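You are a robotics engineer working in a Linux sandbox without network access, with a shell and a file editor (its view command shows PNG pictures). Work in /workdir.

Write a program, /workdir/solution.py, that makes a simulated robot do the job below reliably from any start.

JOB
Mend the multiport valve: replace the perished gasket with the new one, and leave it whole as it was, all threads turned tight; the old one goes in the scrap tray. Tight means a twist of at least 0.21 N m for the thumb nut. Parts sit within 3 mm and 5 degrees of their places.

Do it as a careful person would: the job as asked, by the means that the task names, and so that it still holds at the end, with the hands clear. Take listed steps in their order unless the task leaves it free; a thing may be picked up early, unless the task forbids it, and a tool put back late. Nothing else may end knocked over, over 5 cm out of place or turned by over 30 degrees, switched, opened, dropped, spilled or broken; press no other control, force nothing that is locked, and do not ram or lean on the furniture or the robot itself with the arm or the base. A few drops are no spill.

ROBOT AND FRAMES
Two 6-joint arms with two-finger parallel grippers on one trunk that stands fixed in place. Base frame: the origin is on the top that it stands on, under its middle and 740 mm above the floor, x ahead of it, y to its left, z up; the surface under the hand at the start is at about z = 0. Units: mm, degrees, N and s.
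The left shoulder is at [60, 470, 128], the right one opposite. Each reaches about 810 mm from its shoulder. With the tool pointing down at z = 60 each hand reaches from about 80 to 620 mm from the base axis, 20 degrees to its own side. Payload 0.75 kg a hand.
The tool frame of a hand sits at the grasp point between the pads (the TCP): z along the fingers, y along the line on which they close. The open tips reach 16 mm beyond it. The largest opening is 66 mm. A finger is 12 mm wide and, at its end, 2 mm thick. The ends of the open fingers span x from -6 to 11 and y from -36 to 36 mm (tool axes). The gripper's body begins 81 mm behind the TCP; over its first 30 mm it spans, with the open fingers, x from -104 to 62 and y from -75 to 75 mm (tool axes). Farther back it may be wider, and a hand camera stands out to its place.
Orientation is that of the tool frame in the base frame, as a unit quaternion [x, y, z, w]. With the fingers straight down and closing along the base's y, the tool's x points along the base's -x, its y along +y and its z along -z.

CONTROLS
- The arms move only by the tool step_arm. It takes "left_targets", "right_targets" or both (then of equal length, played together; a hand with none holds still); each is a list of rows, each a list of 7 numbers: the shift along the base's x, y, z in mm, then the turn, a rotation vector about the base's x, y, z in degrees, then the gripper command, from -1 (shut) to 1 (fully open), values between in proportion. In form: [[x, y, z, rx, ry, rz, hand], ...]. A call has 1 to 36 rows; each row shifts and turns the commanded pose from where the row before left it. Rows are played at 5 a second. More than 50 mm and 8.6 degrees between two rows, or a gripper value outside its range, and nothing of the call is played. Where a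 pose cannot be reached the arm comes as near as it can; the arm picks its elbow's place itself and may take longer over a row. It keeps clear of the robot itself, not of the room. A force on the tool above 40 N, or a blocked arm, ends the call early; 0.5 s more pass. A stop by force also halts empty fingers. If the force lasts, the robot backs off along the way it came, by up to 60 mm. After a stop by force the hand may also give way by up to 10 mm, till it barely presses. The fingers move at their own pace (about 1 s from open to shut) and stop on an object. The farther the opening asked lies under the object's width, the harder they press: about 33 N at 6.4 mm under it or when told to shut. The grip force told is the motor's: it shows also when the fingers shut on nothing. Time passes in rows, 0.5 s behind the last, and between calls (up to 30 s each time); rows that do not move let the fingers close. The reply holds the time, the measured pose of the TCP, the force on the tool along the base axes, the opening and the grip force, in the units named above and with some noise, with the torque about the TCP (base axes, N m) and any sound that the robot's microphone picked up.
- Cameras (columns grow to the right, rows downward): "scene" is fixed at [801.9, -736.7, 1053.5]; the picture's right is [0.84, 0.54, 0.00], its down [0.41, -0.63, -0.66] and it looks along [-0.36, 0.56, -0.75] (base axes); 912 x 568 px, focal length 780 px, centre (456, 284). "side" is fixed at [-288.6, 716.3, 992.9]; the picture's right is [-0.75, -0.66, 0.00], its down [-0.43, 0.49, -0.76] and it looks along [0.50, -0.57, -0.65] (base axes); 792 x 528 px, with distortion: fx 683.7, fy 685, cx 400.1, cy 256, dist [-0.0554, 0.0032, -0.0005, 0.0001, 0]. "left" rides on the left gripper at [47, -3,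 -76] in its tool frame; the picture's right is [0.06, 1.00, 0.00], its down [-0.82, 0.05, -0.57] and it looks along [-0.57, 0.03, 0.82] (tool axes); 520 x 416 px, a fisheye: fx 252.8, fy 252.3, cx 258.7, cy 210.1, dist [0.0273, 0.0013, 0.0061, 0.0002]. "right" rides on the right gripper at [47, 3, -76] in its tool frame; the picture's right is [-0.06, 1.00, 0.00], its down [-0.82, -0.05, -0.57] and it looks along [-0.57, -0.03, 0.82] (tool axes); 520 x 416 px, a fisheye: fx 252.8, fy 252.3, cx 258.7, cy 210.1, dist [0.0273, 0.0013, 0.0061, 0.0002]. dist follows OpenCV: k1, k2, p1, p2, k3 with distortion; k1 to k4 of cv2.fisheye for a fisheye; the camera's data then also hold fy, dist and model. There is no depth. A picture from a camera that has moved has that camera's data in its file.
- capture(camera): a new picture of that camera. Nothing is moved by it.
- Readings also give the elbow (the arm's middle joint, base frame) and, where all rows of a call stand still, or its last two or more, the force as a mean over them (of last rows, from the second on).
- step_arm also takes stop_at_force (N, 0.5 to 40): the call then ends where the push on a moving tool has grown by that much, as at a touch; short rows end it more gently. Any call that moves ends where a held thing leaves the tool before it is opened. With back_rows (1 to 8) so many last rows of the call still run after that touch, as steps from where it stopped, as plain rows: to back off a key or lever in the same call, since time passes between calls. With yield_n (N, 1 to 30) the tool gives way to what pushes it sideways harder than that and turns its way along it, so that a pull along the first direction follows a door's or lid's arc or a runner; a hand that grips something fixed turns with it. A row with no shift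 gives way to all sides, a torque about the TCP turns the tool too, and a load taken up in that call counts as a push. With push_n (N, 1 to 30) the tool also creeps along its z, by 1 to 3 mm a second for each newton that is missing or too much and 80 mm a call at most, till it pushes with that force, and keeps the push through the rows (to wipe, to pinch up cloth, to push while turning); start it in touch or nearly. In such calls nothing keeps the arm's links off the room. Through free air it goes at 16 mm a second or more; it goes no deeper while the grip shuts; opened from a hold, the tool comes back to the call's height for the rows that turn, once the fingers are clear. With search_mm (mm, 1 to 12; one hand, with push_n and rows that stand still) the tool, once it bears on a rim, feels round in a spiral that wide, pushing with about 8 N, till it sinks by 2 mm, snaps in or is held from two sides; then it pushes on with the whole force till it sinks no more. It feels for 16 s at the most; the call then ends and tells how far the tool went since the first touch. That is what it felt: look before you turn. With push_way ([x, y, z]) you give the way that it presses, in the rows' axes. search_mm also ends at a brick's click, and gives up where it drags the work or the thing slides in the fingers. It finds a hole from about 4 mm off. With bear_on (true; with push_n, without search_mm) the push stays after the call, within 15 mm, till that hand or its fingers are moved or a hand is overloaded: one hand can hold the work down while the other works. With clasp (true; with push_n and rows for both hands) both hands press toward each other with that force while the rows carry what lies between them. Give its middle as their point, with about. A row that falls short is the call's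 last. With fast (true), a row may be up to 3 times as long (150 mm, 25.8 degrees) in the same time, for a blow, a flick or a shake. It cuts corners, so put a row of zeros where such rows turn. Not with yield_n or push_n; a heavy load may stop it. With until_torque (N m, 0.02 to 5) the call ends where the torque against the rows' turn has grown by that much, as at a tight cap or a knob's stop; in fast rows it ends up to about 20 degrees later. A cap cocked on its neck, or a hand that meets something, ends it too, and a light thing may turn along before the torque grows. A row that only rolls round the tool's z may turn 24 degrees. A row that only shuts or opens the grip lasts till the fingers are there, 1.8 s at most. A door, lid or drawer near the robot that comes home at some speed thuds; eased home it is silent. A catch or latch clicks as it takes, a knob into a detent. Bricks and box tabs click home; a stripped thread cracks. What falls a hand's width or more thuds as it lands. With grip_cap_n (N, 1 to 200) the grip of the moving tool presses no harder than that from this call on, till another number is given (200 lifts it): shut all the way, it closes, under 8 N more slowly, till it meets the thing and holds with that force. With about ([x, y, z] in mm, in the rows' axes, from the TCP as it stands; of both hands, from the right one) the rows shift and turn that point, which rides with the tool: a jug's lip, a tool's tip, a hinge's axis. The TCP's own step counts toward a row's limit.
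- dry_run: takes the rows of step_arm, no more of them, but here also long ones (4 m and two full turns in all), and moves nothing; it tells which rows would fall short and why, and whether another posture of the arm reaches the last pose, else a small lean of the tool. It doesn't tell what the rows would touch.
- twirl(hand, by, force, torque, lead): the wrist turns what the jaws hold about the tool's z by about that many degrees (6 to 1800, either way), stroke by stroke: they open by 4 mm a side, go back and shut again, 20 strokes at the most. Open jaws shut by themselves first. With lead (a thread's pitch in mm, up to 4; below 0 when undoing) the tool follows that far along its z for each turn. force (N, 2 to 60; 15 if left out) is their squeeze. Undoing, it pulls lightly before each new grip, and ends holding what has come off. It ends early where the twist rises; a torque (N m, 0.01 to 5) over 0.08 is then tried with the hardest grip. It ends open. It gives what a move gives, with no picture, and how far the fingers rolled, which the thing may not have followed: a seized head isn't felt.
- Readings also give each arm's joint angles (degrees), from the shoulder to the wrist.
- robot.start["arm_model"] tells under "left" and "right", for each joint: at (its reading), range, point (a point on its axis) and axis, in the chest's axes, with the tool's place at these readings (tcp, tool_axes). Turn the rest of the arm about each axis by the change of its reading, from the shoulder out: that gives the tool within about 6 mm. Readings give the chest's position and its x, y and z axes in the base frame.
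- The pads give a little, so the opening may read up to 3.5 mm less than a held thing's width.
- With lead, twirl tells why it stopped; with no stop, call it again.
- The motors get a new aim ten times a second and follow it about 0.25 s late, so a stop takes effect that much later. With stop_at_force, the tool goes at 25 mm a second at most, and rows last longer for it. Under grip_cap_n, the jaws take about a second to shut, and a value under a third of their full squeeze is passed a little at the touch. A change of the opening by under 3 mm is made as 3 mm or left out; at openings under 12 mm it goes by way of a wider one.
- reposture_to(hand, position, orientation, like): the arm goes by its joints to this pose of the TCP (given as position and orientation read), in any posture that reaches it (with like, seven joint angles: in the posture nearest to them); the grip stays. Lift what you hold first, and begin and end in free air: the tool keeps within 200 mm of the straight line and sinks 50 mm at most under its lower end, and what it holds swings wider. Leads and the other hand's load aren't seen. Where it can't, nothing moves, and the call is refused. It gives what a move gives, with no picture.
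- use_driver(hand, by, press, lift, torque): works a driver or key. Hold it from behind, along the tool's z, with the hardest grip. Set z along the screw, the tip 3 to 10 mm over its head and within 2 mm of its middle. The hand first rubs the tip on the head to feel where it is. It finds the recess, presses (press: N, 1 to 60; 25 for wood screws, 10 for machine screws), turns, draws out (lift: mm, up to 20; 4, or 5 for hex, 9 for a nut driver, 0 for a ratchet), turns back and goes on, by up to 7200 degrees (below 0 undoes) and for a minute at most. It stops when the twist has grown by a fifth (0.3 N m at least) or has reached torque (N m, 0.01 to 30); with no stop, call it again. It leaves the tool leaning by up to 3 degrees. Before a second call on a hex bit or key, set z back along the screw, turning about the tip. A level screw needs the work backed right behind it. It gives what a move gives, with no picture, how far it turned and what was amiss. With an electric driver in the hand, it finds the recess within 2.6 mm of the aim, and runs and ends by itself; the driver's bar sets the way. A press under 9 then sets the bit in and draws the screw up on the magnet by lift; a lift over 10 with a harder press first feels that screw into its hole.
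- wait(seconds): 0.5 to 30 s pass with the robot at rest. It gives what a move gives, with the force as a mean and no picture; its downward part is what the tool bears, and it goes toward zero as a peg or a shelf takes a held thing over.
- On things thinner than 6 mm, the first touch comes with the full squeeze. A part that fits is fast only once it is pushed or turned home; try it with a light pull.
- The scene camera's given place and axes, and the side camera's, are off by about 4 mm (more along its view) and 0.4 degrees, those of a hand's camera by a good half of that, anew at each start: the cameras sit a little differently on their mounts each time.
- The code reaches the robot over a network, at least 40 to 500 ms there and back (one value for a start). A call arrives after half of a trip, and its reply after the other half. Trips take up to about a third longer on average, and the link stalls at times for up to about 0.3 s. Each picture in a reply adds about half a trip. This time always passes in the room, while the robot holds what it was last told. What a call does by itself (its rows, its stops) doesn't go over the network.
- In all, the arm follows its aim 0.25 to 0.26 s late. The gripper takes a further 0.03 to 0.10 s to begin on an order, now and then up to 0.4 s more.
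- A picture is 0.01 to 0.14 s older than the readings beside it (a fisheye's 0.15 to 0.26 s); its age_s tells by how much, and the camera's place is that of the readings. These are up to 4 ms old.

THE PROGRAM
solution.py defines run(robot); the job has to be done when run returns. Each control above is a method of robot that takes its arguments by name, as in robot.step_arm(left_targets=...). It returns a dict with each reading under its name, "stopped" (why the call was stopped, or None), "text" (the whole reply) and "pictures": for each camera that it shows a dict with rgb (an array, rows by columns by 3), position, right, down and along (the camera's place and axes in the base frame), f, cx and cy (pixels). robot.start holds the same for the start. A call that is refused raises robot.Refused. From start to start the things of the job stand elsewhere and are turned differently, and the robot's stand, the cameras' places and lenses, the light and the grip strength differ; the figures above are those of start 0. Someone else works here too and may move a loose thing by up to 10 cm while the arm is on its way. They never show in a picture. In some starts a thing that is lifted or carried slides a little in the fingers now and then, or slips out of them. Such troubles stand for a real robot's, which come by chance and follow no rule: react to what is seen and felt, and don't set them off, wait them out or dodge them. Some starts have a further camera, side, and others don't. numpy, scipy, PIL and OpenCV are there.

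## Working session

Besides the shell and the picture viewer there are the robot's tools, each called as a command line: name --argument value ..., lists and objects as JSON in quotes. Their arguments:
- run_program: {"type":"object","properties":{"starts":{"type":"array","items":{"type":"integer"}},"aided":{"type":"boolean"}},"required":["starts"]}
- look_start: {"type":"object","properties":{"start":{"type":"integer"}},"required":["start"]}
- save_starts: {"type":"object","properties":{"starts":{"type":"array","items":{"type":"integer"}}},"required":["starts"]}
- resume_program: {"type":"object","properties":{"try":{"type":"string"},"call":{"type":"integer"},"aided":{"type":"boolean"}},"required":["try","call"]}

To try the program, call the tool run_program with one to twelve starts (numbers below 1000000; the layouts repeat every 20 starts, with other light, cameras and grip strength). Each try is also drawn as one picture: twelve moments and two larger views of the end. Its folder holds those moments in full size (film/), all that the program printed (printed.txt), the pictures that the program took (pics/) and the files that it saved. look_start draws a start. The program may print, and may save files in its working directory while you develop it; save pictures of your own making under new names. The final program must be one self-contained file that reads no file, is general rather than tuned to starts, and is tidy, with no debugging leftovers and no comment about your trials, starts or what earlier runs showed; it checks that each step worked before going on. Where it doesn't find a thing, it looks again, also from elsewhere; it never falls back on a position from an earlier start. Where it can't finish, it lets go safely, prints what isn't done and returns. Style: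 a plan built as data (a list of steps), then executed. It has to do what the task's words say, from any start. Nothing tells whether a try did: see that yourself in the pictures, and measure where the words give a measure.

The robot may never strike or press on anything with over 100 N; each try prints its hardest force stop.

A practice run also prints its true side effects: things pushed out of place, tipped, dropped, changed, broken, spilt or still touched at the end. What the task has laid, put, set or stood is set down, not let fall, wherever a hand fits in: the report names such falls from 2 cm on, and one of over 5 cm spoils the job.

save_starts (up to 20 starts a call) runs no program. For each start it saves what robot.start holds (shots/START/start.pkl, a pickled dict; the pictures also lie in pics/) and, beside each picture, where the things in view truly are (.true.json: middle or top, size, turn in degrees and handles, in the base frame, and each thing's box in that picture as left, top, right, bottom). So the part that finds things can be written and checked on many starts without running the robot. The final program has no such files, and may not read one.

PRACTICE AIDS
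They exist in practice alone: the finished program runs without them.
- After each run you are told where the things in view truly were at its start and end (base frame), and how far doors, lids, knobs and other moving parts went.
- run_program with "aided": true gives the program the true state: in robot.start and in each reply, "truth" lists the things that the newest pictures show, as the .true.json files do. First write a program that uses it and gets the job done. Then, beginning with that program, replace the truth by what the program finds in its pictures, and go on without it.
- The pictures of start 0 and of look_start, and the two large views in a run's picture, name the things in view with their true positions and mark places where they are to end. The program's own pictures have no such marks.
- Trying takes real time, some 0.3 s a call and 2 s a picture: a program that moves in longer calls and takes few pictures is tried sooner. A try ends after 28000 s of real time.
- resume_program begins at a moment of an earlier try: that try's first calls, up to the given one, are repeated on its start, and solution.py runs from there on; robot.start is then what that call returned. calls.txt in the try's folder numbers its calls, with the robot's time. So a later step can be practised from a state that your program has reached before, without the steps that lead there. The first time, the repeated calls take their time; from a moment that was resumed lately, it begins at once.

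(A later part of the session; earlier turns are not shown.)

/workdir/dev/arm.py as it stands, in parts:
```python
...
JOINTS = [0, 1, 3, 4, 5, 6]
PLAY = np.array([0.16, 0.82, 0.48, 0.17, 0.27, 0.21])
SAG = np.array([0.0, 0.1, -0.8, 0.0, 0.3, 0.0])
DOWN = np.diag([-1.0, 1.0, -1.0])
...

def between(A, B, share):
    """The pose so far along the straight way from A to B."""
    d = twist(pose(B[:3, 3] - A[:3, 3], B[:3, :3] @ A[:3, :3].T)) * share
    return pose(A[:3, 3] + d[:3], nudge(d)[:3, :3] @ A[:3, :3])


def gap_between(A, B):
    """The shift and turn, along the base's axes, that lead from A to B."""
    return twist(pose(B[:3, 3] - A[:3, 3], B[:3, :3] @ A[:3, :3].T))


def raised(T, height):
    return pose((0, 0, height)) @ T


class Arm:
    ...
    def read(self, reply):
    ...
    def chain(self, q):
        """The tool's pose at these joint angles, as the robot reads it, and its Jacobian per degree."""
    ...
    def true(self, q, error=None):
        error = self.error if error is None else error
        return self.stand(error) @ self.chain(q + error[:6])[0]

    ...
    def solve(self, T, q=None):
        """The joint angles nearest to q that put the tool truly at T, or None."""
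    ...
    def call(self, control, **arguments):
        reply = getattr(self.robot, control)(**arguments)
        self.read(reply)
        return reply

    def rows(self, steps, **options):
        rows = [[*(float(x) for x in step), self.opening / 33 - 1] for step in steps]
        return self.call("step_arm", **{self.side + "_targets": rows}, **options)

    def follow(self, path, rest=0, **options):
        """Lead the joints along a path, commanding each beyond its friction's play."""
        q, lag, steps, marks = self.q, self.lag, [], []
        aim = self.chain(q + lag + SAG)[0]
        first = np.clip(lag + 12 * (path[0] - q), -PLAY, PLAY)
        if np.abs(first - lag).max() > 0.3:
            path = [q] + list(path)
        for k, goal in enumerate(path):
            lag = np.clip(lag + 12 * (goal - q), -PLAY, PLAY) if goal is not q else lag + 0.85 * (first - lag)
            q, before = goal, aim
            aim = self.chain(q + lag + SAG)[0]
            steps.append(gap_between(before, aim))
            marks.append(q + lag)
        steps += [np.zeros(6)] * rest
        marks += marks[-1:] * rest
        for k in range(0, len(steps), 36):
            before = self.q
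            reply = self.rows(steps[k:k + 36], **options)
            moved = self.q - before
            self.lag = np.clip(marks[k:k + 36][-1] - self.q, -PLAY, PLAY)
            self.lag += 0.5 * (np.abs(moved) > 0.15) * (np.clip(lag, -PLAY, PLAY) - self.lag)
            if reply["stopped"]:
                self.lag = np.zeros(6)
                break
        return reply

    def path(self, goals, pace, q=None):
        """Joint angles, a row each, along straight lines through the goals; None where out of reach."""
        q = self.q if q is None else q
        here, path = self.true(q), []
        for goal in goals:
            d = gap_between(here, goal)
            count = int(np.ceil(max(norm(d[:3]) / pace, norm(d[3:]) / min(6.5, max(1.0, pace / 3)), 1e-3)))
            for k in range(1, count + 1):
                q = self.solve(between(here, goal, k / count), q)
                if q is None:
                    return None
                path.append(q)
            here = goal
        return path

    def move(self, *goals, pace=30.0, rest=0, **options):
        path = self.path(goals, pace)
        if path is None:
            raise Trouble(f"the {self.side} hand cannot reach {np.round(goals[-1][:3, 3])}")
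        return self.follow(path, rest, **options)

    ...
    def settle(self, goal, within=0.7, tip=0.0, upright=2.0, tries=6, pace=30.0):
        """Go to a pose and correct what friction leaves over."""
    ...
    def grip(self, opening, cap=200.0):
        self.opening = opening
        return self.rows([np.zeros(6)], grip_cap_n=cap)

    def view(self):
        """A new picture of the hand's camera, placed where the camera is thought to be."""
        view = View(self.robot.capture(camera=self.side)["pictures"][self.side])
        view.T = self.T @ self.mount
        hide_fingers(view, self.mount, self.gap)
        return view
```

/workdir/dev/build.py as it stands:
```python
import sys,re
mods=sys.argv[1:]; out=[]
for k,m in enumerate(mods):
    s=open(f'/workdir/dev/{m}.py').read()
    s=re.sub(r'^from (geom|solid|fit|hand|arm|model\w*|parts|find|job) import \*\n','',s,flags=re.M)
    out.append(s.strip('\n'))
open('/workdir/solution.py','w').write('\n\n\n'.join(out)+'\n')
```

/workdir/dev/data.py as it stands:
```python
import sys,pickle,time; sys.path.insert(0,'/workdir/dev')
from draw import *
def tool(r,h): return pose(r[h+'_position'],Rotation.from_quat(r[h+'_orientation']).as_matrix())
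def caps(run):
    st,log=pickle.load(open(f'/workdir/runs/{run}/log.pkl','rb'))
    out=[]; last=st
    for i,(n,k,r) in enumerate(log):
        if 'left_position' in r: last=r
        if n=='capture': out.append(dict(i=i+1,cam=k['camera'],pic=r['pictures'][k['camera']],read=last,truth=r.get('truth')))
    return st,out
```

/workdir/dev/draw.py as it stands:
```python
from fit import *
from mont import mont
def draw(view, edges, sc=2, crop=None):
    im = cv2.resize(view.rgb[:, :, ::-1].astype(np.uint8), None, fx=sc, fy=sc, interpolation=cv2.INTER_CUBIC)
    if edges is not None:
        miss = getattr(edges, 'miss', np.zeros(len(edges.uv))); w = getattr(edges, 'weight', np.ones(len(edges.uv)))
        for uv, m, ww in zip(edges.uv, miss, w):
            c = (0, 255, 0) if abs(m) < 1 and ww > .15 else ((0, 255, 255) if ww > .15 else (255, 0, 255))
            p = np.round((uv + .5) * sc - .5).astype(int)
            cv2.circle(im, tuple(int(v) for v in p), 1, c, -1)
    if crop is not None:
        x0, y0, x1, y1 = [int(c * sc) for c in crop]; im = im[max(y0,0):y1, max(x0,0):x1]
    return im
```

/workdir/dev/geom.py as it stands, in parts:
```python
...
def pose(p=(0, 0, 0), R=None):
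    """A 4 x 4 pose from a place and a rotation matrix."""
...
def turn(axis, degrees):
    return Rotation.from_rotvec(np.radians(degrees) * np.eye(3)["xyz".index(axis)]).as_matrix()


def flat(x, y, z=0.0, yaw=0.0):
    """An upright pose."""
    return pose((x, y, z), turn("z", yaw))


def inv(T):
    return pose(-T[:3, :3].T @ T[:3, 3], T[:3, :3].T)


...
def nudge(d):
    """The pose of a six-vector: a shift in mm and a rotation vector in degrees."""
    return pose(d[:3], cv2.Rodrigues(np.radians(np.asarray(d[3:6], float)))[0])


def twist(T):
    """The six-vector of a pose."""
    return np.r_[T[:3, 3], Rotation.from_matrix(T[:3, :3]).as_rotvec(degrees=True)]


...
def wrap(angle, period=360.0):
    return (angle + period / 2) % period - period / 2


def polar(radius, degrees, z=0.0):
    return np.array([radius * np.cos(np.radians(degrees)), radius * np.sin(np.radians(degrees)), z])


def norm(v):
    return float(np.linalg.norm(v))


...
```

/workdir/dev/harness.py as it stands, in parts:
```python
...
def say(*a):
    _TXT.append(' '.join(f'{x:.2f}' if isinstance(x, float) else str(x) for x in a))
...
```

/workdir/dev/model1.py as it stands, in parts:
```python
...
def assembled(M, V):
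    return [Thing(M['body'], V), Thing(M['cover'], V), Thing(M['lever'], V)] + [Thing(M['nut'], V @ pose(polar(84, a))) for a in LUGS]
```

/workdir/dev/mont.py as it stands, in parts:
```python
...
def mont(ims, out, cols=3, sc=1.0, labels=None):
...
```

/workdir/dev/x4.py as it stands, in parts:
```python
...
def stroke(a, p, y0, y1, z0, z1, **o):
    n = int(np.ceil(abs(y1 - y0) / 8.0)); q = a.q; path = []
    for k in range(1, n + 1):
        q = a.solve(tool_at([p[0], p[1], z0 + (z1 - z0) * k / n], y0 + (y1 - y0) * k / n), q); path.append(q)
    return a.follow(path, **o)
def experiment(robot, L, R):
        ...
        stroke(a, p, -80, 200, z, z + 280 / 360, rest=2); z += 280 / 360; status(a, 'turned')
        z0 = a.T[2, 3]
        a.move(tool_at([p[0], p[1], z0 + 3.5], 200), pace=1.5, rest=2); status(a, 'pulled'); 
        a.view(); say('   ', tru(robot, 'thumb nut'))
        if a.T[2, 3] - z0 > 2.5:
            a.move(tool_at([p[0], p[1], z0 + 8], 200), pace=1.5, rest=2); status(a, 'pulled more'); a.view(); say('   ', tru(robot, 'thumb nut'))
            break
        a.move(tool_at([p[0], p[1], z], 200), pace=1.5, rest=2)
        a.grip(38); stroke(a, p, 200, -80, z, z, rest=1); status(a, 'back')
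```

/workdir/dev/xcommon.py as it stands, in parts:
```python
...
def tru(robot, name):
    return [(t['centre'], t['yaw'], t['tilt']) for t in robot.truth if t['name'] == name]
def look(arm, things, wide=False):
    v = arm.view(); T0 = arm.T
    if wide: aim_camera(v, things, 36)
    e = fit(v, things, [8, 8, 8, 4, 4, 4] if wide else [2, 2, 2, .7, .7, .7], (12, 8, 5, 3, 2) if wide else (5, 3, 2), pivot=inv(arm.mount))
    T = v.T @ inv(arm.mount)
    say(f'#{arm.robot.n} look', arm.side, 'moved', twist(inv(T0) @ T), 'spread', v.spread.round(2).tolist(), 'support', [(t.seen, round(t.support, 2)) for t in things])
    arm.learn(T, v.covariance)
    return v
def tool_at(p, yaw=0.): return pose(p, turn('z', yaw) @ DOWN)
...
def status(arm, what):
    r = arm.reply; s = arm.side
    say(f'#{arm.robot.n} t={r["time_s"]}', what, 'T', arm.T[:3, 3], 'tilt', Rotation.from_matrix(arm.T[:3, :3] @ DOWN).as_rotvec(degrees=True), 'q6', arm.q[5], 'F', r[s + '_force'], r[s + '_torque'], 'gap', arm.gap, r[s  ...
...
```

```bash
cd /workdir/dev; cat > t17.py <<'E'
from t15 import *
sets=pickle.load(open('/workdir/dev/sets.pkl','rb'))
def go(sets,mode):
    X=[];Y=[];ID=[];JJ=[]
    n=len(sets)
    for k,(run,side,C0,out) in enumerate(sets):
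        off=twist(inv(C0)@pose(C0[:3,3],DOWN))[3:]
        for e,s,T,J,q in out:
            Ji=np.linalg.inv(J); rows=np.zeros((6,9*n+24))
            rows[:,9*k:9*k+3]=-Ji[:,:3]; rows[:,9*k+3:9*k+9]=np.diag(s)
            b=9*n; rows[:,b:b+6]=np.diag(J[2]); 
            if mode>0: rows[:,b+6:b+12]=np.eye(6)
            if mode>1: rows[:,b+12:b+18]=np.diag(np.cross(J[3:].T,T[:3,0])[:,2])
            X.append(rows);Y.append(e+Ji@np.r_[0,0,300-C0[2,3],T[:3,:3]@off]);ID.append(k);JJ.append(J)
    X=np.array(X);Y=np.array(Y);ID=np.array(ID); A=X.reshape(-1,X.shape[2]); b=Y.ravel()
    x=np.linalg.solve(A.T@A+1e-3*np.eye(A.shape[1]),A.T@b); r=Y-X@x
    print('mode',mode); print(np.round(x[9*n:].reshape(4,6),3).tolist())
    for k,s in enumerate(sets): print(s[0],s[1],x[9*k:9*k+3],x[9*k+3:9*k+9],'rms',np.sqrt((r[ID==k]**2).mean(0)),np.sqrt((np.einsum('nij,nj->ni',np.array(JJ)[ID==k],r[ID==k])**2).mean(0)))
    return r,ID
for m in (0,1,2): r,ID=go(sets,m)
print(r[ID==1][:30])
E
timeout 100 python3 t17.py
```

```text
mode 0
[[0.0, 0.12, 0.078, 0.047, -0.018, 8.99], [0.0, 0.0, 0.0, 0.0, 0.0, 0.0], [0.0, 0.0, 0.0, 0.0, 0.0, 0.0], [0.0, 0.0, 0.0, 0.0, 0.0, 0.0]]
010_start18 left [-1.47  1.81 -1.84] [0.12 0.61 0.33 0.15 0.19 0.14] rms [0.28 0.33 0.39 0.28 0.34 0.38] [1.26 1.06 1.6  0.27 0.3  0.38]
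010_start18 right [ 0.79 -3.93 -0.43] [0.14 0.65 0.49 0.13 0.26 0.14] rms [0.26 0.35 0.42 0.23 0.32 0.31] [1.42 1.45 1.54 0.26 0.24 0.32]
009_start3 right [-0.44 -1.53 -1.62] [0.1  0.76 0.55 0.14 0.28 0.24] rms [0.19 0.18 0.24 0.24 0.23 0.23] [0.96 0.81 1.44 0.22 0.28 0.29]
004_start4 right [-0.64 -2.42 -1.21] [0.12 0.7  0.49 0.12 0.27 0.2 ] rms [0.17 0.2  0.23 0.12 0.18 0.23] [0.98 0.89 1.37 0.21 0.16 0.32]
004_start4 left [-0.23  1.2  -1.53] [0.14 0.8  0.38 0.13 0.22 0.24] rms [0.13 0.22 0.37 0.17 0.31 0.16] [0.82 0.76 1.49 0.2  0.17 0.19]
004_start12 right [-0.34 -2.19 -2.41] [0.11 0.72 0.46 0.14 0.21 0.24] rms [0.19 0.15 0.19 0.12 0.2  0.24] [1.12 0.94 1.05 0.19 0.15 0.37]
004_start12 left [-0.2   1.2  -2.13] [0.12 0.79 0.46 0.15 0.22 0.17] rms [0.11 0.21 0.33 0.16 0.28 0.15] [0.63 0.62 1.23 0.2  0.17 0.2 ]
mode 1
[[0.0, 0.132, 0.091, 0.044, -0.017, 2.327], [-0.052, 0.094, 0.129, 0.032, -0.071, 0.212], [0.0, 0.0, 0.0, 0.0, 0.0, 0.0], [0.0, 0.0, 0.0, 0.0, 0.0, 0.0]]
010_start18 left [-1.78  1.56 -2.19] [0.12 0.61 0.33 0.15 0.19 0.16] rms [0.24 0.33 0.39 0.27 0.34 0.31] [1.09 1.07 1.62 0.27 0.3  0.19]
010_start18 right [ 0.51 -3.7  -0.78] [0.14 0.65 0.48 0.13 0.26 0.15] rms [0.21 0.35 0.42 0.25 0.32 0.28] [1.13 1.33 1.58 0.28 0.26 0.16]
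009_start3 right [-0.94 -1.36 -1.94] [0.1  0.76 0.54 0.13 0.28 0.21] rms [0.18 0.17 0.24 0.22 0.22 0.17] [1.25 0.85 1.42 0.22 0.26 0.14]
004_start4 right [-1.17 -2.12 -1.6 ] [0.16 0.7  0.49 0.12 0.27 0.18] rms [0.1  0.19 0.23 0.12 0.18 0.19] [0.75 0.71 1.38 0.22 0.15 0.16]
004_start4 left [-0.82  0.83 -1.83] [0.16 0.8  0.38 0.13 0.22 0.22] rms [0.13 0.21 0.37 0.16 0.31 0.15] [0.85 0.86 1.48 0.19 0.17 0.16]
004_start12 right [-0.87 -1.89 -2.81] [0.14 0.72 0.46 0.14 0.21 0.23] rms [0.1  0.15 0.19 0.12 0.2  0.17] [0.6  0.72 1.05 0.2  0.14 0.18]
004_start12 left [-0.79  0.83 -2.42] [0.13 0.79 0.46 0.15 0.22 0.16] rms [0.1  0.2  0.33 0.14 0.28 0.13] [0.83 0.81 1.23 0.2  0.16 0.16]
mode 2
[[0.0, 0.136, 0.024, 0.121, 0.057, 2.241], [-0.057, 0.027, -0.136, -0.039, -0.129, 0.206], [0.0, 0.218, -0.237, 0.144, 0.24, -0.163], [0.0, 0.0, 0.0, 0.0, 0.0, 0.0]]
010_start18 left [-1.87  1.72 -2.27] [0.12 0.61 0.33 0.15 0.2  0.16] rms [0.24 0.29 0.34 0.23 0.27 0.31] [1.14 1.06 1.57 0.24 0.23 0.2 ]
010_start18 right [ 0.43 -3.84 -0.67] [0.14 0.65 0.48 0.1  0.24 0.15] rms [0.21 0.34 0.43 0.21 0.33 0.28] [1.08 1.31 1.42 0.27 0.22 0.17]
009_start3 right [-0.89 -1.79 -1.79] [0.1  0.71 0.44 0.16 0.15 0.21] rms [0.18 0.16 0.22 0.19 0.18 0.17] [1.16 0.8  1.48 0.19 0.23 0.14]
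004_start4 right [-1.2  -2.24 -1.4 ] [0.16 0.7  0.49 0.12 0.27 0.18] rms [0.1  0.19 0.24 0.12 0.18 0.19] [0.74 0.74 1.36 0.23 0.13 0.16]
004_start4 left [-0.79  0.9  -1.52] [0.16 0.8  0.38 0.13 0.22 0.22] rms [0.12 0.21 0.37 0.15 0.3  0.15] [0.75 0.82 1.49 0.19 0.18 0.16]
004_start12 right [-0.9 -2.  -2.6] [0.14 0.72 0.46 0.14 0.21 0.23] rms [0.1  0.15 0.19 0.13 0.2  0.17] [0.67 0.75 1.04 0.21 0.13 0.18]
004_start12 left [-0.77  0.9  -2.11] [0.13 0.79 0.46 0.16 0.22 0.16] rms [0.1  0.19 0.33 0.12 0.28 0.13] [0.69 0.77 1.23 0.19 0.15 0.16]
[[-1.08 -0.34  0.36  0.02  0.25 -1.24]
 [-0.23 -0.36  0.04  0.05  0.31 -0.34]
 [-0.66 -0.32 -0.04  0.22  0.26 -0.49]
 [-0.26 -0.17 -0.06  0.05  0.27 -0.36]
 [-0.22 -0.72  0.67 -0.07 -0.3  -0.14]
 [-0.08 -0.29  0.33 -0.34 -0.05 -0.03]
 [-0.03 -0.46  0.34 -0.39 -0.06  0.06]
 [-0.45 -0.19  0.33 -0.13 -0.07 -0.43]
 [-0.25 -0.47  0.34 -0.25 -0.13 -0.31]
 [-0.14 -0.44  0.69 -0.28 -0.4  -0.03]
 [-0.18 -0.29  0.51  0.   -0.72 -0.22]
 [-0.14 -0.26  0.36  0.04 -0.31 -0.25]
 [-0.27 -0.14  0.2  -0.08 -0.2  -0.34]
 [-0.13 -0.42  0.23 -0.16 -0.21 -0.16]
 [-0.07 -0.65  0.19 -0.08 -0.05  0.11]
 [-0.57 -0.76  0.41 -0.09 -0.14 -0.53]
 [-0.13  0.37 -0.2   0.23  0.08 -0.73]
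 [-0.16 -0.41  0.91  0.09 -0.4  -0.42]
 [-0.31 -1.01  0.95  0.26 -0.34 -0.54]
 [-0.07 -0.42  0.21  0.08 -0.05 -0.14]
 [-0.3  -0.43  0.07 -0.23  0.16 -0.38]
 [-0.22 -0.21  0.25 -0.48  0.16 -0.07]
 [-0.34 -0.38  0.5   0.06  0.33 -0.55]
 [-0.4  -0.34  0.46  0.16 -0.06 -0.57]
 [-0.26 -0.15 -0.04  0.25  0.53 -0.48]
 [-0.07 -0.12 -0.11  0.12  0.05 -0.23]
 [ 0.   -0.01  0.03 -0.14 -0.08  0.33]
 [-0.02  0.02 -0.39 -0.09  0.24 -0.02]
 [-0.05  0.21 -0.26 -0.3   0.25  0.19]
 [ 0.05 -0.55  0.66 -0.17 -0.53  0.16]]
```

```bash
cd /workdir; python3 - <<'E'
s=open('dev/arm.py').read()
s=s.replace("PLAY = np.array([0.16, 0.82, 0.48, 0.17, 0.27, 0.21])","PLAY = np.array([0.14, 0.74, 0.46, 0.14, 0.23, 0.19])")
s=s.replace("SAG = np.array([0.0, 0.1, -0.8, 0.0, 0.3, 0.0])","SAG = np.array([0.0, 0.12, 0.08, 0.04, 0.0, 0.0])")
s=s.replace("aim = self.chain(q + lag + SAG)[0]\n        first","aim = self.command(q + lag)\n        first")
s=s.replace("""            aim = self.chain(q + lag + SAG)[0]
            steps.append(gap_between(before, aim))
            marks.append(q + lag)
""","""            aim = self.command(q + lag)
            step = gap_between(before, aim)
            parts = int(max(norm(step[:3]) / 49, norm(step[3:]) / 8.5)) + 1
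            steps += [step / parts] * parts
            marks += [q + lag] * parts
""")
s=s.replace("""    def follow(self""","""    def command(self, q):
        \"\"\"The commanded pose under which the arm hangs at these joint angles.\"\"\"
        return self.chain(q + SAG * self.chain(q)[1][2])[0]

    def follow(self""")
open('dev/arm.py','w').write(s)
s=open('dev/x4.py').read()
s=s.replace("a.grip(38); stroke(a, p, 200, -80, z, z, rest=1); status(a, 'back')","a.grip(38); stroke(a, p, 200, -80, z, z, rest=1); status(a, 'back'); a.settle(tool_at([p[0], p[1], z], -80), upright=1.0, tries=3)")
open('dev/x4.py','w').write(s)
E
python3 dev/build.py geom solid fit hand arm model1 harness xcommon x4
```

```text
(no output)
```

run_program --starts '[3]' --aided true

```text
start 3: the program ran to its end; ended at 280 s after 137 calls; force stops 0; side effects: valve nut is still touched; picture: runs/011_start3/film.png
truly, at the start (base frame, mm): new gasket middle [348.0, 163.0, 16.0], turned -47.0 degrees; valve cover middle [258.0, 0.0, 100.0], turned -90.0 degrees; thumb nut middle [324.0, 0.0, 104.0], turned -90.0 degrees; thumb nut middle [205.0, 76.0, 104.0], turned -90.0 degrees; thumb nut middle [205.0, -76.0, 104.0], turned -90.0 degrees; selector lever middle [214.0, 0.0, 139.0], turned -90.0 degrees; valve scrap top [236.0, -319.0, 4.0], turned -56.0 degrees; packing card middle [348.0, 163.0, 6.0], turned -57.0 degrees; scrap tray middle [236.0, -319.0, 16.0], turned -56.0 degrees; leaflet middle [596.0, -19.0, 133.0], turned -83.0 degrees
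truly, at the end (base frame, mm): new gasket middle [348.0, 163.0, 16.0], turned -47.0 degrees; valve rotor middle [240.0, 0.0, 110.0], turned -90.0 degrees; valve cover middle [258.0, 0.0, 100.0], turned -90.0 degrees; thumb nut middle [324.0, 0.0, 104.0], turned -90.0 degrees; thumb nut middle [205.0, 76.0, 104.0], turned -90.0 degrees; thumb nut middle [204.0, -76.0, 126.0], turned -92.0 degrees; selector lever middle [374.0, -202.0, 9.0], turned -90.0 degrees; valve scrap top [236.0, -319.0, 4.0], turned -56.0 degrees; scrap tray middle [236.0, -319.0, 16.0], turned -56.0 degrees; packing card middle [348.0, 163.0, 6.0], turned -57.0 degrees; leaflet middle [596.0, -19.0, 133.0], turned -83.0 degrees
```

```bash
cd /workdir; for d in $(ls -td runs/*/ | head -1); do echo $d; cat ${d}say.txt | sed 's/(\[324.0, 0.0, 104.0\], -90.0, 0), (\[205.0, 76.0, 104.0\], -90.0, 0)//' | cut -c1-170 | tail -n +14; done
```

```text
runs/011_start3/
#39 t=61.0 at nut T [205.4 -76.1 125.3] tilt [  0.2  -0.  -80.1] q6 150.90 F [3.4, 9.0, 0.9] [-0.27, -0.01, 0.02] gap 39.70 0.00
#40 t=62.2 grip T [204.7 -76.4 124.6] tilt [  0.1   0.1 -80.1] q6 150.90 F [2.9, 9.7, 0.9] [-0.27, 0.09, -0.04] gap 27.20 32.90
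#42 t=71.0 turned T [204.8 -76.3 125.3] tilt [  -0.1   -0.7 -160.2] q6 -128.80 F [-1.5, -4.3, 0.0] [-0.03, -0.05, -0.03] gap 27.20 33.40
#43 t=72.8 pulled T [204.7 -76.2 125.3] tilt [  -0.2   -0.6 -160.1] q6 -128.90 F [-0.7, 1.1, -12.7] [0.07, -0.14, -0.04] gap 27.20 33.10
    [, ([205.0, -76.0, 105.0], -170.0, 0)]
#48 t=84.0 back T [207.2 -73.  124.4] tilt [ -0.2   0.3 -80.1] q6 150.50 F [1.4, 4.7, 1.0] [-0.2, 0.16, 0.02] gap 38.40 0.00
#52 t=88.3 grip T [204.7 -75.9 125.1] tilt [ -0.   -0.4 -79.6] q6 150.70 F [-2.6, -8.2, 0.8] [0.34, -0.38, -0.02] gap 27.50 33.00
#54 t=97.2 turned T [205.  -76.2 126.4] tilt [   0.5   -0.3 -160.6] q6 -128.30 F [0.9, -2.6, -11.6] [0.5, 0.0, -0.02] gap 27.50 32.50
#55 t=99.0 pulled T [205.1 -76.2 126.4] tilt [   0.3   -0.3 -160. ] q6 -129.00 F [0.8, 1.9, -18.7] [0.57, -0.24, 0.01] gap 27.50 33.10
    [, ([204.0, -76.0, 106.0], 110.0, 0)]
#60 t=110.3 back T [204.8 -73.6 126. ] tilt [ -0.   -0.1 -80.1] q6 151.10 F [1.9, 5.5, 2.4] [-0.19, 0.04, -0.01] gap 38.40 0.00
#64 t=115.1 grip T [204.8 -76.7 124. ] tilt [ -0.1  -0.3 -80.2] q6 151.20 F [0.4, -2.7, 1.2] [0.24, -0.03, 0.03] gap 27.20 32.90
#66 t=124.0 turned T [204.5 -76.1 125.3] tilt [   0.1   -0.4 -160. ] q6 -128.90 F [1.5, 2.4, -12.3] [0.05, -0.08, -0.03] gap 27.20 33.30
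#67 t=125.7 pulled T [204.4 -76.1 125.3] tilt [   0.1   -0.4 -159.9] q6 -129.00 F [1.2, 3.2, -18.2] [0.38, -0.12, 0.01] gap 27.20 33.30
    [, ([204.0, -76.0, 106.0], 29.0, 0)]
#72 t=136.8 back T [204.6 -75.8 123.3] tilt [ -0.4  -0.3 -80. ] q6 150.90 F [1.9, 5.7, 2.0] [-0.24, 0.04, 0.03] gap 38.40 0.00
#76 t=141.5 grip T [204.5 -76.  124. ] tilt [ -0.1  -0.1 -79.9] q6 150.80 F [0.6, 2.7, 6.6] [-0.24, 0.04, -0.01] gap 27.20 33.90
#78 t=150.3 turned T [205.3 -76.  125. ] tilt [   0.2   -0.6 -159.9] q6 -129.10 F [-1.1, -1.0, -18.5] [0.44, -0.18, -0.02] gap 27.20 33.30
#79 t=151.9 pulled T [205.2 -76.  125. ] tilt [   0.1   -0.5 -159.9] q6 -129.10 F [0.5, 3.1, -22.1] [0.57, -0.19, -0.01] gap 27.20 33.00
    [, ([204.0, -76.0, 107.0], -53.0, 0)]
#84 t=163.3 back T [206.1 -77.7 122.6] tilt [ -0.1  -0.6 -80. ] q6 151.00 F [2.1, 5.1, 1.1] [-0.23, 0.12, 0.0] gap 38.10 0.00
#87 t=166.7 grip T [204.6 -76.  128.8] tilt [ -0.3  -0.2 -79.9] q6 150.80 F [-3.3, -5.7, -0.1] [0.09, -0.03, -0.02] gap 27.20 32.90
#89 t=175.5 turned T [205.3 -76.1 129.9] tilt [   0.4   -0.1 -160.4] q6 -128.60 F [0.6, 0.5, -6.9] [-0.11, 0.08, 0.0] gap 27.20 33.00
#90 t=177.3 pulled T [205.2 -76.1 129.9] tilt [   0.3   -0.1 -160. ] q6 -129.00 F [-0.3, -0.7, -19.3] [0.49, -0.32, -0.01] gap 27.20 33.10
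    [, ([205.0, -76.0, 108.0], -134.0, 0)]
#95 t=188.5 back T [205.1 -75.7 126.4] tilt [ -0.4   0.1 -79.9] q6 150.60 F [2.6, 6.8, 2.3] [-0.22, 0.04, -0.01] gap 38.10 0.00
#97 t=190.7 grip T [204.7 -76.3 131.2] tilt [  0.4  -0.1 -79.9] q6 150.90 F [3.4, 8.0, -0.3] [-0.14, -0.06, 0.03] gap 27.20 33.00
#99 t=199.5 turned T [204.9 -76.2 131.7] tilt [   0.    -0.3 -160.5] q6 -128.60 F [-0.3, -2.0, 2.1] [-0.47, -0.18, -0.04] gap 27.20 32.70
#100 t=201.3 pulled T [205.  -76.6 131.8] tilt [  -0.2   -0.3 -160. ] q6 -129.20 F [-0.3, -2.4, -13.8] [0.0, -0.39, -0.05] gap 27.20 32.60
    [, ([205.0, -76.0, 109.0], 147.0, 0)]
#105 t=212.7 back T [205.8 -72.9 129.5] tilt [ -0.3   0.2 -79.7] q6 150.30 F [1.6, 6.2, 0.0] [-0.09, -0.07, 0.06] gap 38.10 0.00
#107 t=214.8 grip T [204.6 -76.5 129.7] tilt [  0.2   0.1 -80.2] q6 151.00 F [3.9, 9.0, -0.4] [-0.04, 0.13, 0.03] gap 27.20 33.40
#109 t=223.7 turned T [204.5 -76.3 130.2] tilt [  -0.2   -0.8 -160.1] q6 -128.90 F [-1.0, -2.2, 3.7] [-0.52, -0.02, -0.03] gap 27.20 32.80
#110 t=225.4 pulled T [204.8 -76.4 130. ] tilt [  -0.3   -0.4 -159.9] q6 -129.30 F [1.4, 7.1, -2.6] [-0.67, -0.1, -0.06] gap 27.20 32.70
    [, ([205.0, -76.0, 109.0], 67.0, 0)]
#115 t=236.4 back T [205.9 -72.7 130.4] tilt [ -0.    0.1 -80. ] q6 150.80 F [2.4, 5.6, 1.9] [-0.08, 0.12, -0.02] gap 38.10 0.00
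#119 t=240.9 grip T [205.  -77.6 130.9] tilt [ -0.2  -0.1 -80.4] q6 151.10 F [2.1, 7.5, 0.7] [-0.13, 0.08, 0.02] gap 27.20 33.30
#121 t=249.8 turned T [204.1 -76.2 131.5] tilt [  -0.    -0.6 -159.8] q6 -129.10 F [-0.3, -2.8, 1.5] [-0.38, 0.09, -0.02] gap 27.20 33.40
#122 t=251.6 pulled T [204.  -76.2 133.1] tilt [  -0.4   -0.3 -159.8] q6 -129.30 F [0.0, -0.9, -4.4] [0.04, -0.13, -0.02] gap 27.20 33.00
    [, ([205.0, -76.0, 112.0], -13.0, 1)]
#127 t=263.1 back T [206.4 -73.7 130. ] tilt [ -0.1   0.2 -79.8] q6 150.40 F [1.8, 5.5, 2.9] [-0.19, 0.08, 0.01] gap 38.10 0.20
#131 t=267.5 grip T [203.9 -74.8 130.8] tilt [  0.1   0.3 -79.6] q6 150.50 F [-2.8, -8.4, 1.3] [0.08, 0.03, -0.02] gap 27.50 33.30
#133 t=276.3 turned T [205.1 -75.1 136. ] tilt [   0.6    0.7 -160. ] q6 -129.00 F [1.8, 4.1, -0.5] [-0.27, -0.02, 0.02] gap 27.50 33.00
#134 t=278.1 pulled T [203.7 -77.2 138.7] tilt [  -0.2   -0.2 -159.9] q6 -129.20 F [-1.0, -3.7, -4.4] [0.24, -0.04, -0.02] gap 27.50 33.20
    [, ([202.0, -78.0, 118.0], -91.0, 1)]
#136 t=280.3 pulled more T [205.4 -75.7 146.3] tilt [   0.4    0.  -160.3] q6 -128.70 F [-0.2, -0.1, -5.1] [0.23, -0.03, -0.01] gap 27.50 32.40
    [, ([204.0, -76.0, 126.0], -92.0, 1)]
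```

```bash
cd /workdir; python3 - <<'E'
import sys; sys.path.insert(0,'dev')
from data import *
st,c=caps('011_start3')
sel=[x for x in c if x['i'] in (25,33,123,135,137)]
print([x['i'] for x in c])
ims=[np.ascontiguousarray(x['pic']['rgb'][60:330,110:410,::-1]) for x in [c[7],c[8],c[9],c[-3],c[-2],c[-1]]]
mont(ims,'pics/v.png',3,1.6)
E
```

```text
[3, 5, 7, 10, 12, 14, 17, 27, 32, 35, 39, 44, 56, 68, 80, 91, 101, 111, 123, 135, 137]
```

View /workdir/pics/v.png

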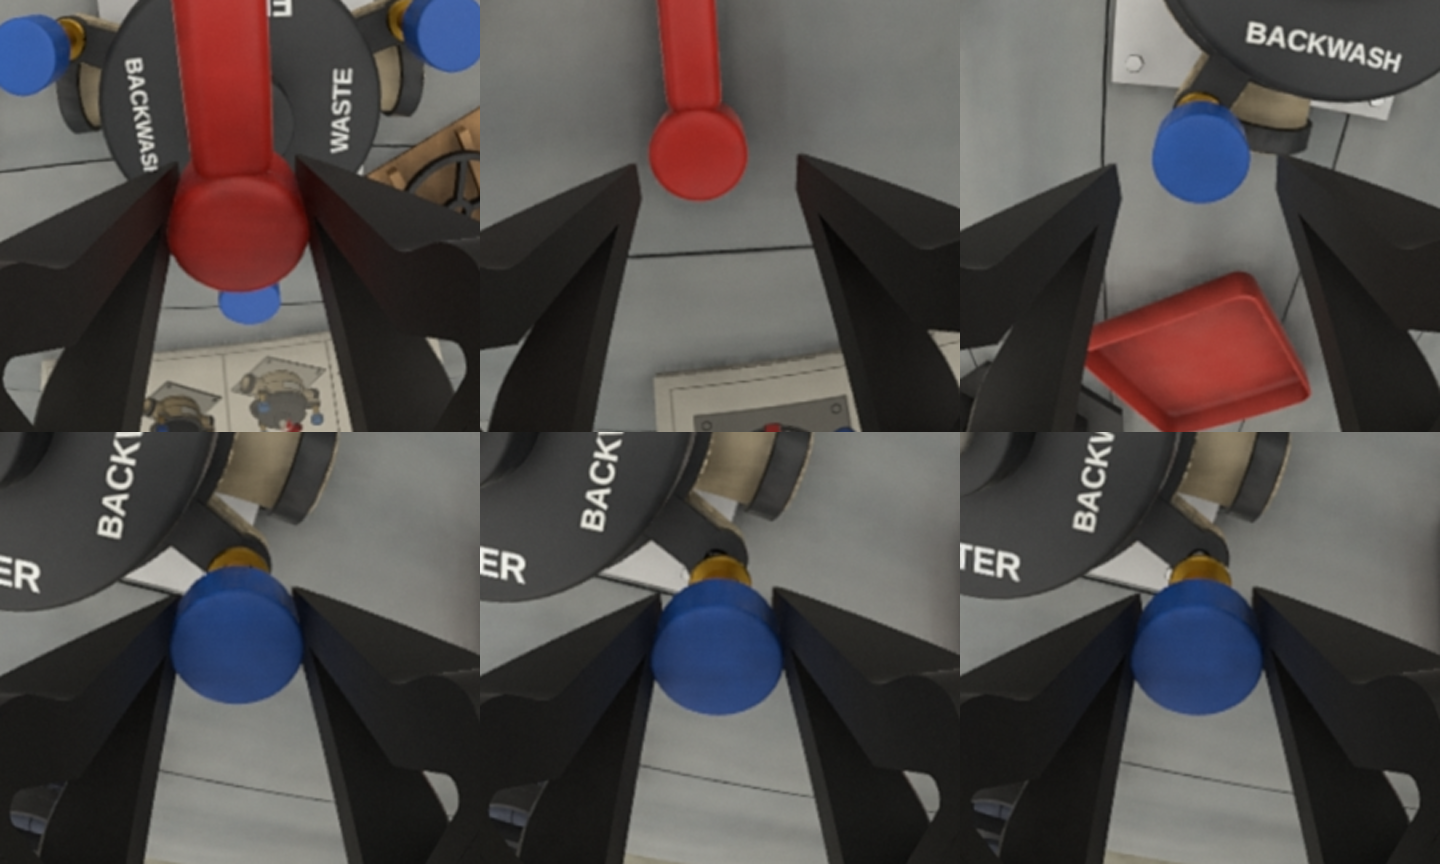

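```bash
cd /workdir
cat > dev/x6.py <<'E'
RESUME = '011_start3'
def relax(a):
    a.rows([gap_between(a.command(a.q + a.lag), a.command(a.q)), np.zeros(6)]); a.lag = np.zeros(6)
def roll_rows(a, deg, opening):
    z = a.command(a.q)[:3, 2]; n = int(np.ceil(abs(deg) / 23))
    return [[0, 0, 0, *map(float, -z * deg / n), opening / 33 - 1]] * n
def unscrew(robot, a, p, y0, th):
    g = tool_at(p, y0); a.grip(40)
    a.move(raised(a.T, max(0, 180 - a.T[2, 3]) + 1), raised(g, 55), raised(g, 35), rest=2); look(a, th); a.move(g, pace=8, rest=2); say(a.settle(g, upright=1.2)); relax(a); status(a, 'at nut')
    for k in range(8):
        still = lambda o, dz=0: [[0, 0, dz, 0, 0, 0, o / 33 - 1]]
        rows = still(0) + roll_rows(a, 300, 0)
        if k < 7: rows += still(0) + still(37) + roll_rows(a, -300, 37) + still(37, 0.83) + still(37)
        a.call('step_arm', **{a.side + '_targets': rows}); status(a, 'stroke')
    a.opening = 0; say(tru(robot, 'thumb nut'))
    a.move(raised(a.T, 25), pace=3, rest=2); status(a, 'lifted'); a.view(); say(tru(robot, 'thumb nut'))
def park_nut(robot, a, xy, yaw):
    g = tool_at([*xy, 43], yaw)
    a.move(raised(a.T, max(0, 190 - a.T[2, 3]) + 1), raised(g, 150), raised(g, 25), rest=2); a.view(); say(tru(robot, 'thumb nut'))
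    a.move(raised(g, -1), pace=3, rest=2); status(a, 'set'); a.view(); say(tru(robot, 'thumb nut')); relax(a)
    a.grip(44); a.move(raised(g, 40), pace=8, rest=2); a.view(); say(tru(robot, 'thumb nut'))
def experiment(robot, L, R):
    V = flat(240, 0); v0 = V[:3, 3]
    th = assembled(M, V)[:2]
    park_nut(robot, R, (380, -130), 120)
    unscrew(robot, R, v0 + polar(84, 0, 125), -90, th)
    park_nut(robot, R, (390, -280), 120)
    R.move(raised(R.T, 130))
    unscrew(robot, L, v0 + polar(84, 115, 125), -220, th)
    park_nut(robot, L, (200, 200), 0)
    a = L
    a.move(raised(a.T, 110))
    for p, yaw in (([-10, 50, 170], 0), ([20, 10, 170], -70), ([0, 20, 165], -140), ([0, 0, 165], 60)):
        a.move(tool_at(v0 + p, yaw), rest=2); look(a, th)
    robot.capture(camera='scene')
E
python3 dev/build.py geom solid fit hand arm model1 harness xcommon x6
```

```text
(no output)
```

resume_program --try "011_start3" --call 137 --aided true

```text
start 3: the program ran to its end; ended at 294 s after 9 calls; force stops 0; side effects: none; picture: runs/012_start3/film.png
truly, at the start (base frame, mm): new gasket middle [348.0, 163.0, 16.0], turned -47.0 degrees; valve cover middle [258.0, 0.0, 100.0], turned -90.0 degrees; thumb nut middle [324.0, 0.0, 104.0], turned -90.0 degrees; thumb nut middle [205.0, 76.0, 104.0], turned -90.0 degrees; thumb nut middle [205.0, -76.0, 104.0], turned -90.0 degrees; selector lever middle [214.0, 0.0, 139.0], turned -90.0 degrees; valve scrap top [236.0, -319.0, 4.0], turned -56.0 degrees; packing card middle [348.0, 163.0, 6.0], turned -57.0 degrees; scrap tray middle [236.0, -319.0, 16.0], turned -56.0 degrees; leaflet middle [596.0, -19.0, 133.0], turned -83.0 degrees
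truly, at the end (base frame, mm): new gasket middle [348.0, 163.0, 16.0], turned -47.0 degrees; valve rotor middle [240.0, 0.0, 110.0], turned -90.0 degrees; valve cover middle [258.0, 0.0, 100.0], turned -90.0 degrees; thumb nut middle [324.0, 0.0, 104.0], turned -90.0 degrees; thumb nut middle [205.0, 76.0, 104.0], turned -90.0 degrees; thumb nut middle [379.0, -129.0, 23.0], turned -171.0 degrees; selector lever middle [374.0, -202.0, 9.0], turned -90.0 degrees; valve scrap top [236.0, -319.0, 4.0], turned -56.0 degrees; leaflet middle [596.0, -19.0, 133.0], turned -83.0 degrees; scrap tray middle [236.0, -319.0, 16.0], turned -56.0 degrees; packing card middle [348.0, 163.0, 6.0], turned -57.0 degrees
```

```bash
cd /workdir; for d in $(ls -td runs/*/ | head -1); do echo $d; cat ${d}say.txt | cut -c1-170 ; done
```

```text
runs/012_start3/
[([324.0, 0.0, 104.0], -90.0, 0), ([205.0, 76.0, 104.0], -90.0, 0), ([378.0, -129.0, 47.0], -172.0, 1)]
#3 t=288.3 set T [ 380.  -129.6   43. ] tilt [  0.   -0.4 120.3] q6 -73.10 F [0.4, 1.8, 7.7] [-0.14, 0.19, -0.01] gap 27.50 33.20
[([324.0, 0.0, 104.0], -90.0, 0), ([205.0, 76.0, 104.0], -90.0, 0), ([379.0, -129.0, 23.0], -171.0, 1)]
[([324.0, 0.0, 104.0], -90.0, 0), ([205.0, 76.0, 104.0], -90.0, 0), ([379.0, -129.0, 23.0], -171.0, 0)]
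Traceback (most recent call last):
  File "solution.py", line 745, in run
    experiment(robot, *arms)
    ~~~~~~~~~~^^^^^^^^^^^^^^
  File "solution.py", line 777, in experiment
    unscrew(robot, R, v0 + polar(84, 0, 125), -90, th)
    ~~~~~~~^^^^^^^^^^^^^^^^^^^^^^^^^^^^^^^^^^^^^^^^^^^
  File "solution.py", line 760, in unscrew
    a.move(raised(a.T, max(0, 180 - a.T[2, 3]) + 1), raised(g, 55), raised(g, 35), rest=2); look(a, th); a.move(g, pace=8, rest=2); say(a.settle(g, upright=1.2)); relax(a
    ~~~~~~^^^^^^^^^^^^^^^^^^^^^^^^^^^^^^^^^^^^^^^^^^^^^^^^^^^^^^^^^^^^^^^^^^^^^^^^^^^^^^^^
  File "solution.py", line 626, in move
    raise Trouble(f"the {self.side} hand cannot reach {np.round(goals[-1][:3, 3])}")
<run_path>.Trouble: the right hand cannot reach [324.   0. 160.]
```

```bash
cd /workdir; python3 - <<'E'
s=open('dev/arm.py').read()
a=s.index('def between'); b=s.index('def gap_between')
s=s[:a]+'''def heading(T):
    """The yaw of a tool pose, told by the line on which the fingers close."""
    return float(np.degrees(np.arctan2(-T[0, 1], T[1, 1])))


def between(A, B, spin, share):
    """The pose so far along the straight way from A to B, which turns by spin about the vertical."""
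    rest = twist(pose(R=turn("z", -spin) @ B[:3, :3] @ A[:3, :3].T))
    R = turn("z", spin * share) @ nudge(rest * share)[:3, :3] @ A[:3, :3]
    return pose(A[:3, 3] + (B[:3, 3] - A[:3, 3]) * share, R)


'''+s[b:]
a=s.index('    def path(self'); b=s.index('    def move(self')
s=s[:a]+'''    def leg(self, q, goal, pace):
        """Joint angles, a row each, along the straight line to the goal; None where out of reach."""
        here = self.true(q)
        short = wrap(heading(goal) - heading(here))
        for spin in (short, short - 360 * np.sign(short)):
            angle = abs(spin) + norm(twist(pose(R=turn("z", -spin) @ goal[:3, :3] @ here[:3, :3].T)))
            count = int(max(norm(goal[:3, 3] - here[:3, 3]) / pace, angle / np.clip(pace / 3, 1, 7.5))) + 1
            path = [q]
            for k in range(1, count + 1):
                path.append(self.solve(between(here, goal, spin, k / count), path[-1]))
                if path[-1] is None:
                    break
            else:
                return path[1:]
        return None

    def path(self, goals, pace, q=None):
        path = [self.q if q is None else q]
        for goal in goals:
            leg = self.leg(path[-1], goal, pace)
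            if leg is None:
                return None
            path += leg
        return path[1:]

'''+s[b:]
open('dev/arm.py','w').write(s)
s=open('dev/x6.py').read()
s=s.replace("'011_start3'","'012_start3'").replace("    park_nut(robot, R, (380, -130), 120)\n","")
open('dev/x6.py','w').write(s)
E
python3 dev/build.py geom solid fit hand arm model1 harness xcommon x6; tail -1 runs/012_start3/calls.txt
```

```text
146 293.6 s step_arm
```

resume_program --try "012_start3" --call 146 --aided true

```text
start 3: the program ran to its end; ended at 485 s after 59 calls; force stops 0; side effects: none; picture: runs/013_start3/film.png
truly, at the start (base frame, mm): new gasket middle [348.0, 163.0, 16.0], turned -47.0 degrees; valve cover middle [258.0, 0.0, 100.0], turned -90.0 degrees; thumb nut middle [324.0, 0.0, 104.0], turned -90.0 degrees; thumb nut middle [205.0, 76.0, 104.0], turned -90.0 degrees; thumb nut middle [205.0, -76.0, 104.0], turned -90.0 degrees; selector lever middle [214.0, 0.0, 139.0], turned -90.0 degrees; valve scrap top [236.0, -319.0, 4.0], turned -56.0 degrees; packing card middle [348.0, 163.0, 6.0], turned -57.0 degrees; scrap tray middle [236.0, -319.0, 16.0], turned -56.0 degrees; leaflet middle [596.0, -19.0, 133.0], turned -83.0 degrees
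truly, at the end (base frame, mm): new gasket middle [348.0, 163.0, 16.0], turned -47.0 degrees; valve rotor middle [240.0, 0.0, 110.0], turned -90.0 degrees; valve cover middle [258.0, 0.0, 100.0], turned -90.0 degrees; thumb nut middle [380.0, -285.0, 23.0], turned 4.0 degrees; thumb nut middle [200.0, 198.0, 23.0], turned 61.0 degrees; thumb nut middle [379.0, -129.0, 23.0], turned -171.0 degrees; selector lever middle [374.0, -202.0, 9.0], turned -90.0 degrees; valve scrap top [236.0, -319.0, 4.0], turned -56.0 degrees; packing card middle [348.0, 163.0, 6.0], turned -57.0 degrees; scrap tray middle [236.0, -319.0, 16.0], turned -56.0 degrees; leaflet middle [596.0, -19.0, 133.0], turned -83.0 degrees
```

```bash
cd /workdir; for d in $(ls -td runs/*/ | head -1); do echo $d; cat ${d}say.txt | cut -c1-170 ; done
```

```text
runs/013_start3/
#3 look right moved [-1.   0.2  0.2  0.   0.1  0.1] spread [0.23, 0.2, 0.19, 0.1, 0.09, 0.09] support [(172, 0.63), (196, 0.62)]
True
#5 t=305.2 at nut T [323.8   0.2 124. ] tilt [  0.2   0.1 -90.1] q6 151.30 F [-1.0, 0.6, -1.4] [0.22, -0.07, 0.0] gap 40.30 0.10
#6 t=312.8 stroke T [323.7  -0.2 122.6] tilt [ -0.    0.1 -89.8] q6 151.00 F [3.1, 5.6, -0.1] [0.07, 0.07, -0.01] gap 37.10 0.10
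#7 t=320.4 stroke T [324.8  -0.6 121.5] tilt [ -0.2  -0.2 -90. ] q6 151.20 F [1.7, 2.0, -2.6] [0.2, -0.1, 0.01] gap 37.40 0.00
#8 t=328.0 stroke T [325.    0.  121.7] tilt [ -0.3  -0.1 -89.8] q6 151.00 F [4.5, 8.8, -0.5] [0.21, -0.03, -0.04] gap 37.10 0.10
#9 t=335.6 stroke T [324.6  -0.3 122.8] tilt [ -0.3  -0.  -89.8] q6 150.90 F [7.2, 12.6, 0.9] [0.01, 0.08, 0.04] gap 37.10 0.10
#10 t=343.1 stroke T [324.9   0.1 123.1] tilt [ -0.4  -0.1 -89.8] q6 151.00 F [4.7, 9.9, -2.1] [0.08, 0.08, 0.02] gap 37.40 0.00
#11 t=350.9 stroke T [324.6   0.4 123.8] tilt [ -0.4   0.1 -89.6] q6 150.70 F [2.4, 4.4, -2.6] [0.18, -0.04, -0.05] gap 37.10 0.10
#12 t=358.5 stroke T [325.    0.2 124.4] tilt [ -0.3  -0.  -89.6] q6 150.70 F [7.4, 13.5, 0.9] [-0.11, 0.0, 0.02] gap 36.80 0.10
#13 t=362.3 stroke T [324.3   0.2 124.2] tilt [  -0.3   -1.3 -150.5] q6 -148.10 F [8.8, 15.0, 1.3] [0.0, 0.13, -0.06] gap 26.20 32.70
[([324.0, 0.0, 110.0], 94.0, 0), ([204.0, 76.0, 104.0], -90.0, 0), ([379.0, -129.0, 23.0], -171.0, 0)]
#14 t=365.3 lifted T [323.2   0.2 153.6] tilt [   0.3   -0.8 -150.1] q6 -148.40 F [-3.2, -7.5, -3.7] [0.25, -0.04, -0.01] gap 26.20 33.40
[([323.0, 0.0, 139.0], 94.0, 1), ([204.0, 76.0, 104.0], -90.0, 0), ([379.0, -129.0, 23.0], -171.0, 0)]
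[([388.0, -279.0, 57.0], 4.0, 1), ([204.0, 76.0, 104.0], -90.0, 0), ([379.0, -129.0, 23.0], -171.0, 0)]
#18 t=373.6 set T [ 389.8 -279.6   40.9] tilt [ -0.4   0.2 120.1] q6 -89.30 F [0.6, 0.6, 3.4] [-0.14, 0.18, 0.03] gap 26.20 32.80
[([390.0, -279.0, 27.0], 4.0, 1), ([204.0, 76.0, 104.0], -90.0, 0), ([379.0, -129.0, 23.0], -171.0, 0)]
[([380.0, -285.0, 23.0], 4.0, 0), ([204.0, 76.0, 104.0], -90.0, 0), ([379.0, -129.0, 23.0], -171.0, 0)]
#27 look left moved [-0.6 -0.3  0.5  0.2  0.4 -0.2] spread [0.2, 0.2, 0.2, 0.1, 0.11, 0.09] support [(113, 0.89), (145, 0.84)]
True
#31 t=394.3 at nut T [204.2  76.2 125.3] tilt [  0.1   0.3 139.7] q6 -153.30 F [-1.3, 1.3, -3.1] [-0.24, -0.15, 0.01] gap 40.00 0.10
#32 t=401.9 stroke T [205.1  75.9 125.9] tilt [ -0.1   0.3 139.9] q6 -153.10 F [0.4, -2.4, -0.2] [0.09, 0.09, 0.0] gap 37.10 0.10
#33 t=409.4 stroke T [205.   75.8 126.9] tilt [ -0.1   0.4 140.1] q6 -152.90 F [-1.2, 2.2, -1.4] [-0.26, -0.06, 0.05] gap 37.40 0.10
#34 t=417.2 stroke T [204.3  76.1 127.9] tilt [ -0.1   0.3 140.1] q6 -152.90 F [-0.5, 0.2, -2.1] [-0.2, -0.06, 0.02] gap 37.10 0.00
#35 t=424.8 stroke T [205.1  76.  128.5] tilt [ -0.2   0.3 140.2] q6 -152.80 F [0.6, 0.0, -2.3] [-0.18, 0.0, 0.04] gap 37.10 0.00
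#36 t=432.6 stroke T [204.4  76.5 129.7] tilt [ -0.1   0.2 140.1] q6 -152.80 F [-1.6, 5.0, -1.8] [-0.22, -0.1, 0.03] gap 37.40 0.10
#37 t=440.2 stroke T [205.   75.7 129.8] tilt [ -0.1   0.3 139.9] q6 -153.10 F [2.2, -4.3, 0.2] [-0.02, -0.01, 0.02] gap 37.10 0.00
#38 t=447.8 stroke T [204.5  76.  131. ] tilt [ -0.1   0.3 139.9] q6 -153.10 F [-1.1, 3.4, -2.6] [-0.19, -0.06, 0.0] gap 37.10 0.10
#39 t=451.7 stroke T [204.5  76.1 131.4] tilt [-0.1  0.3 79.3] q6 146.30 F [0.0, -2.5, 0.0] [0.02, -0.02, -0.01] gap 27.20 33.00
[([380.0, -285.0, 23.0], 4.0, 0), ([204.0, 76.0, 110.0], 141.0, 0), ([379.0, -129.0, 23.0], -171.0, 0)]
#40 t=454.7 lifted T [205.4  75.  157.2] tilt [-0.1  0.1 79.7] q6 146.70 F [0.6, -1.6, -3.9] [-0.19, -0.14, 0.0] gap 27.20 33.30
[([380.0, -285.0, 23.0], 4.0, 0), ([205.0, 75.0, 136.0], 141.0, 0), ([379.0, -129.0, 23.0], -171.0, 0)]
[([380.0, -285.0, 23.0], 4.0, 0), ([199.0, 200.0, 45.0], 61.0, 0), ([379.0, -129.0, 23.0], -171.0, 0)]
#44 t=462.4 set T [199.7 200.1  44.5] tilt [ 0.1  0.2 -0.3] q6 59.30 F [0.1, 0.9, 15.1] [0.33, 0.24, 0.0] gap 27.20 33.40
[([380.0, -285.0, 23.0], 4.0, 0), ([199.0, 200.0, 23.0], 61.0, 0), ([379.0, -129.0, 23.0], -171.0, 0)]
[([380.0, -285.0, 23.0], 4.0, 0), ([200.0, 198.0, 23.0], 61.0, 0), ([379.0, -129.0, 23.0], -171.0, 0)]
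#52 look left moved [-0.3 -0.1 -0.1  0.1  0.2  0. ] spread [0.17, 0.2, 0.17, 0.09, 0.08, 0.07] support [(191, 0.96), (202, 0.79)]
#54 look left moved [-0.4 -0.2  0.  -0.2  0.2  0. ] spread [0.21, 0.19, 0.15, 0.09, 0.11, 0.1] support [(136, 0.89), (168, 0.95)]
#56 look left moved [-0.4 -0.5  0.3 -0.2  0.5 -0. ] spread [0.16, 0.2, 0.14, 0.1, 0.09, 0.06] support [(180, 0.86), (237, 0.9)]
#58 look left moved [-0.1  0.1  0.2  0.1  0.3 -0. ] spread [0.19, 0.18, 0.16, 0.08, 0.1, 0.09] support [(135, 0.92), (150, 0.88)]
```

```bash
cd /workdir; python3 - <<'E'
import sys; sys.path.insert(0,'dev')
from data import *
st,c=caps('013_start3')
print([x['i'] for x in c])
ims=[np.ascontiguousarray(x['pic']['rgb'][0:300,60:460,::-1]) for x in c[-6:-1]]
mont(ims[1:],'pics/v.png',2,1.9)
E
```

```text
[3, 15, 17, 19, 23, 27, 41, 43, 45, 49, 52, 54, 56, 58, 59]
```

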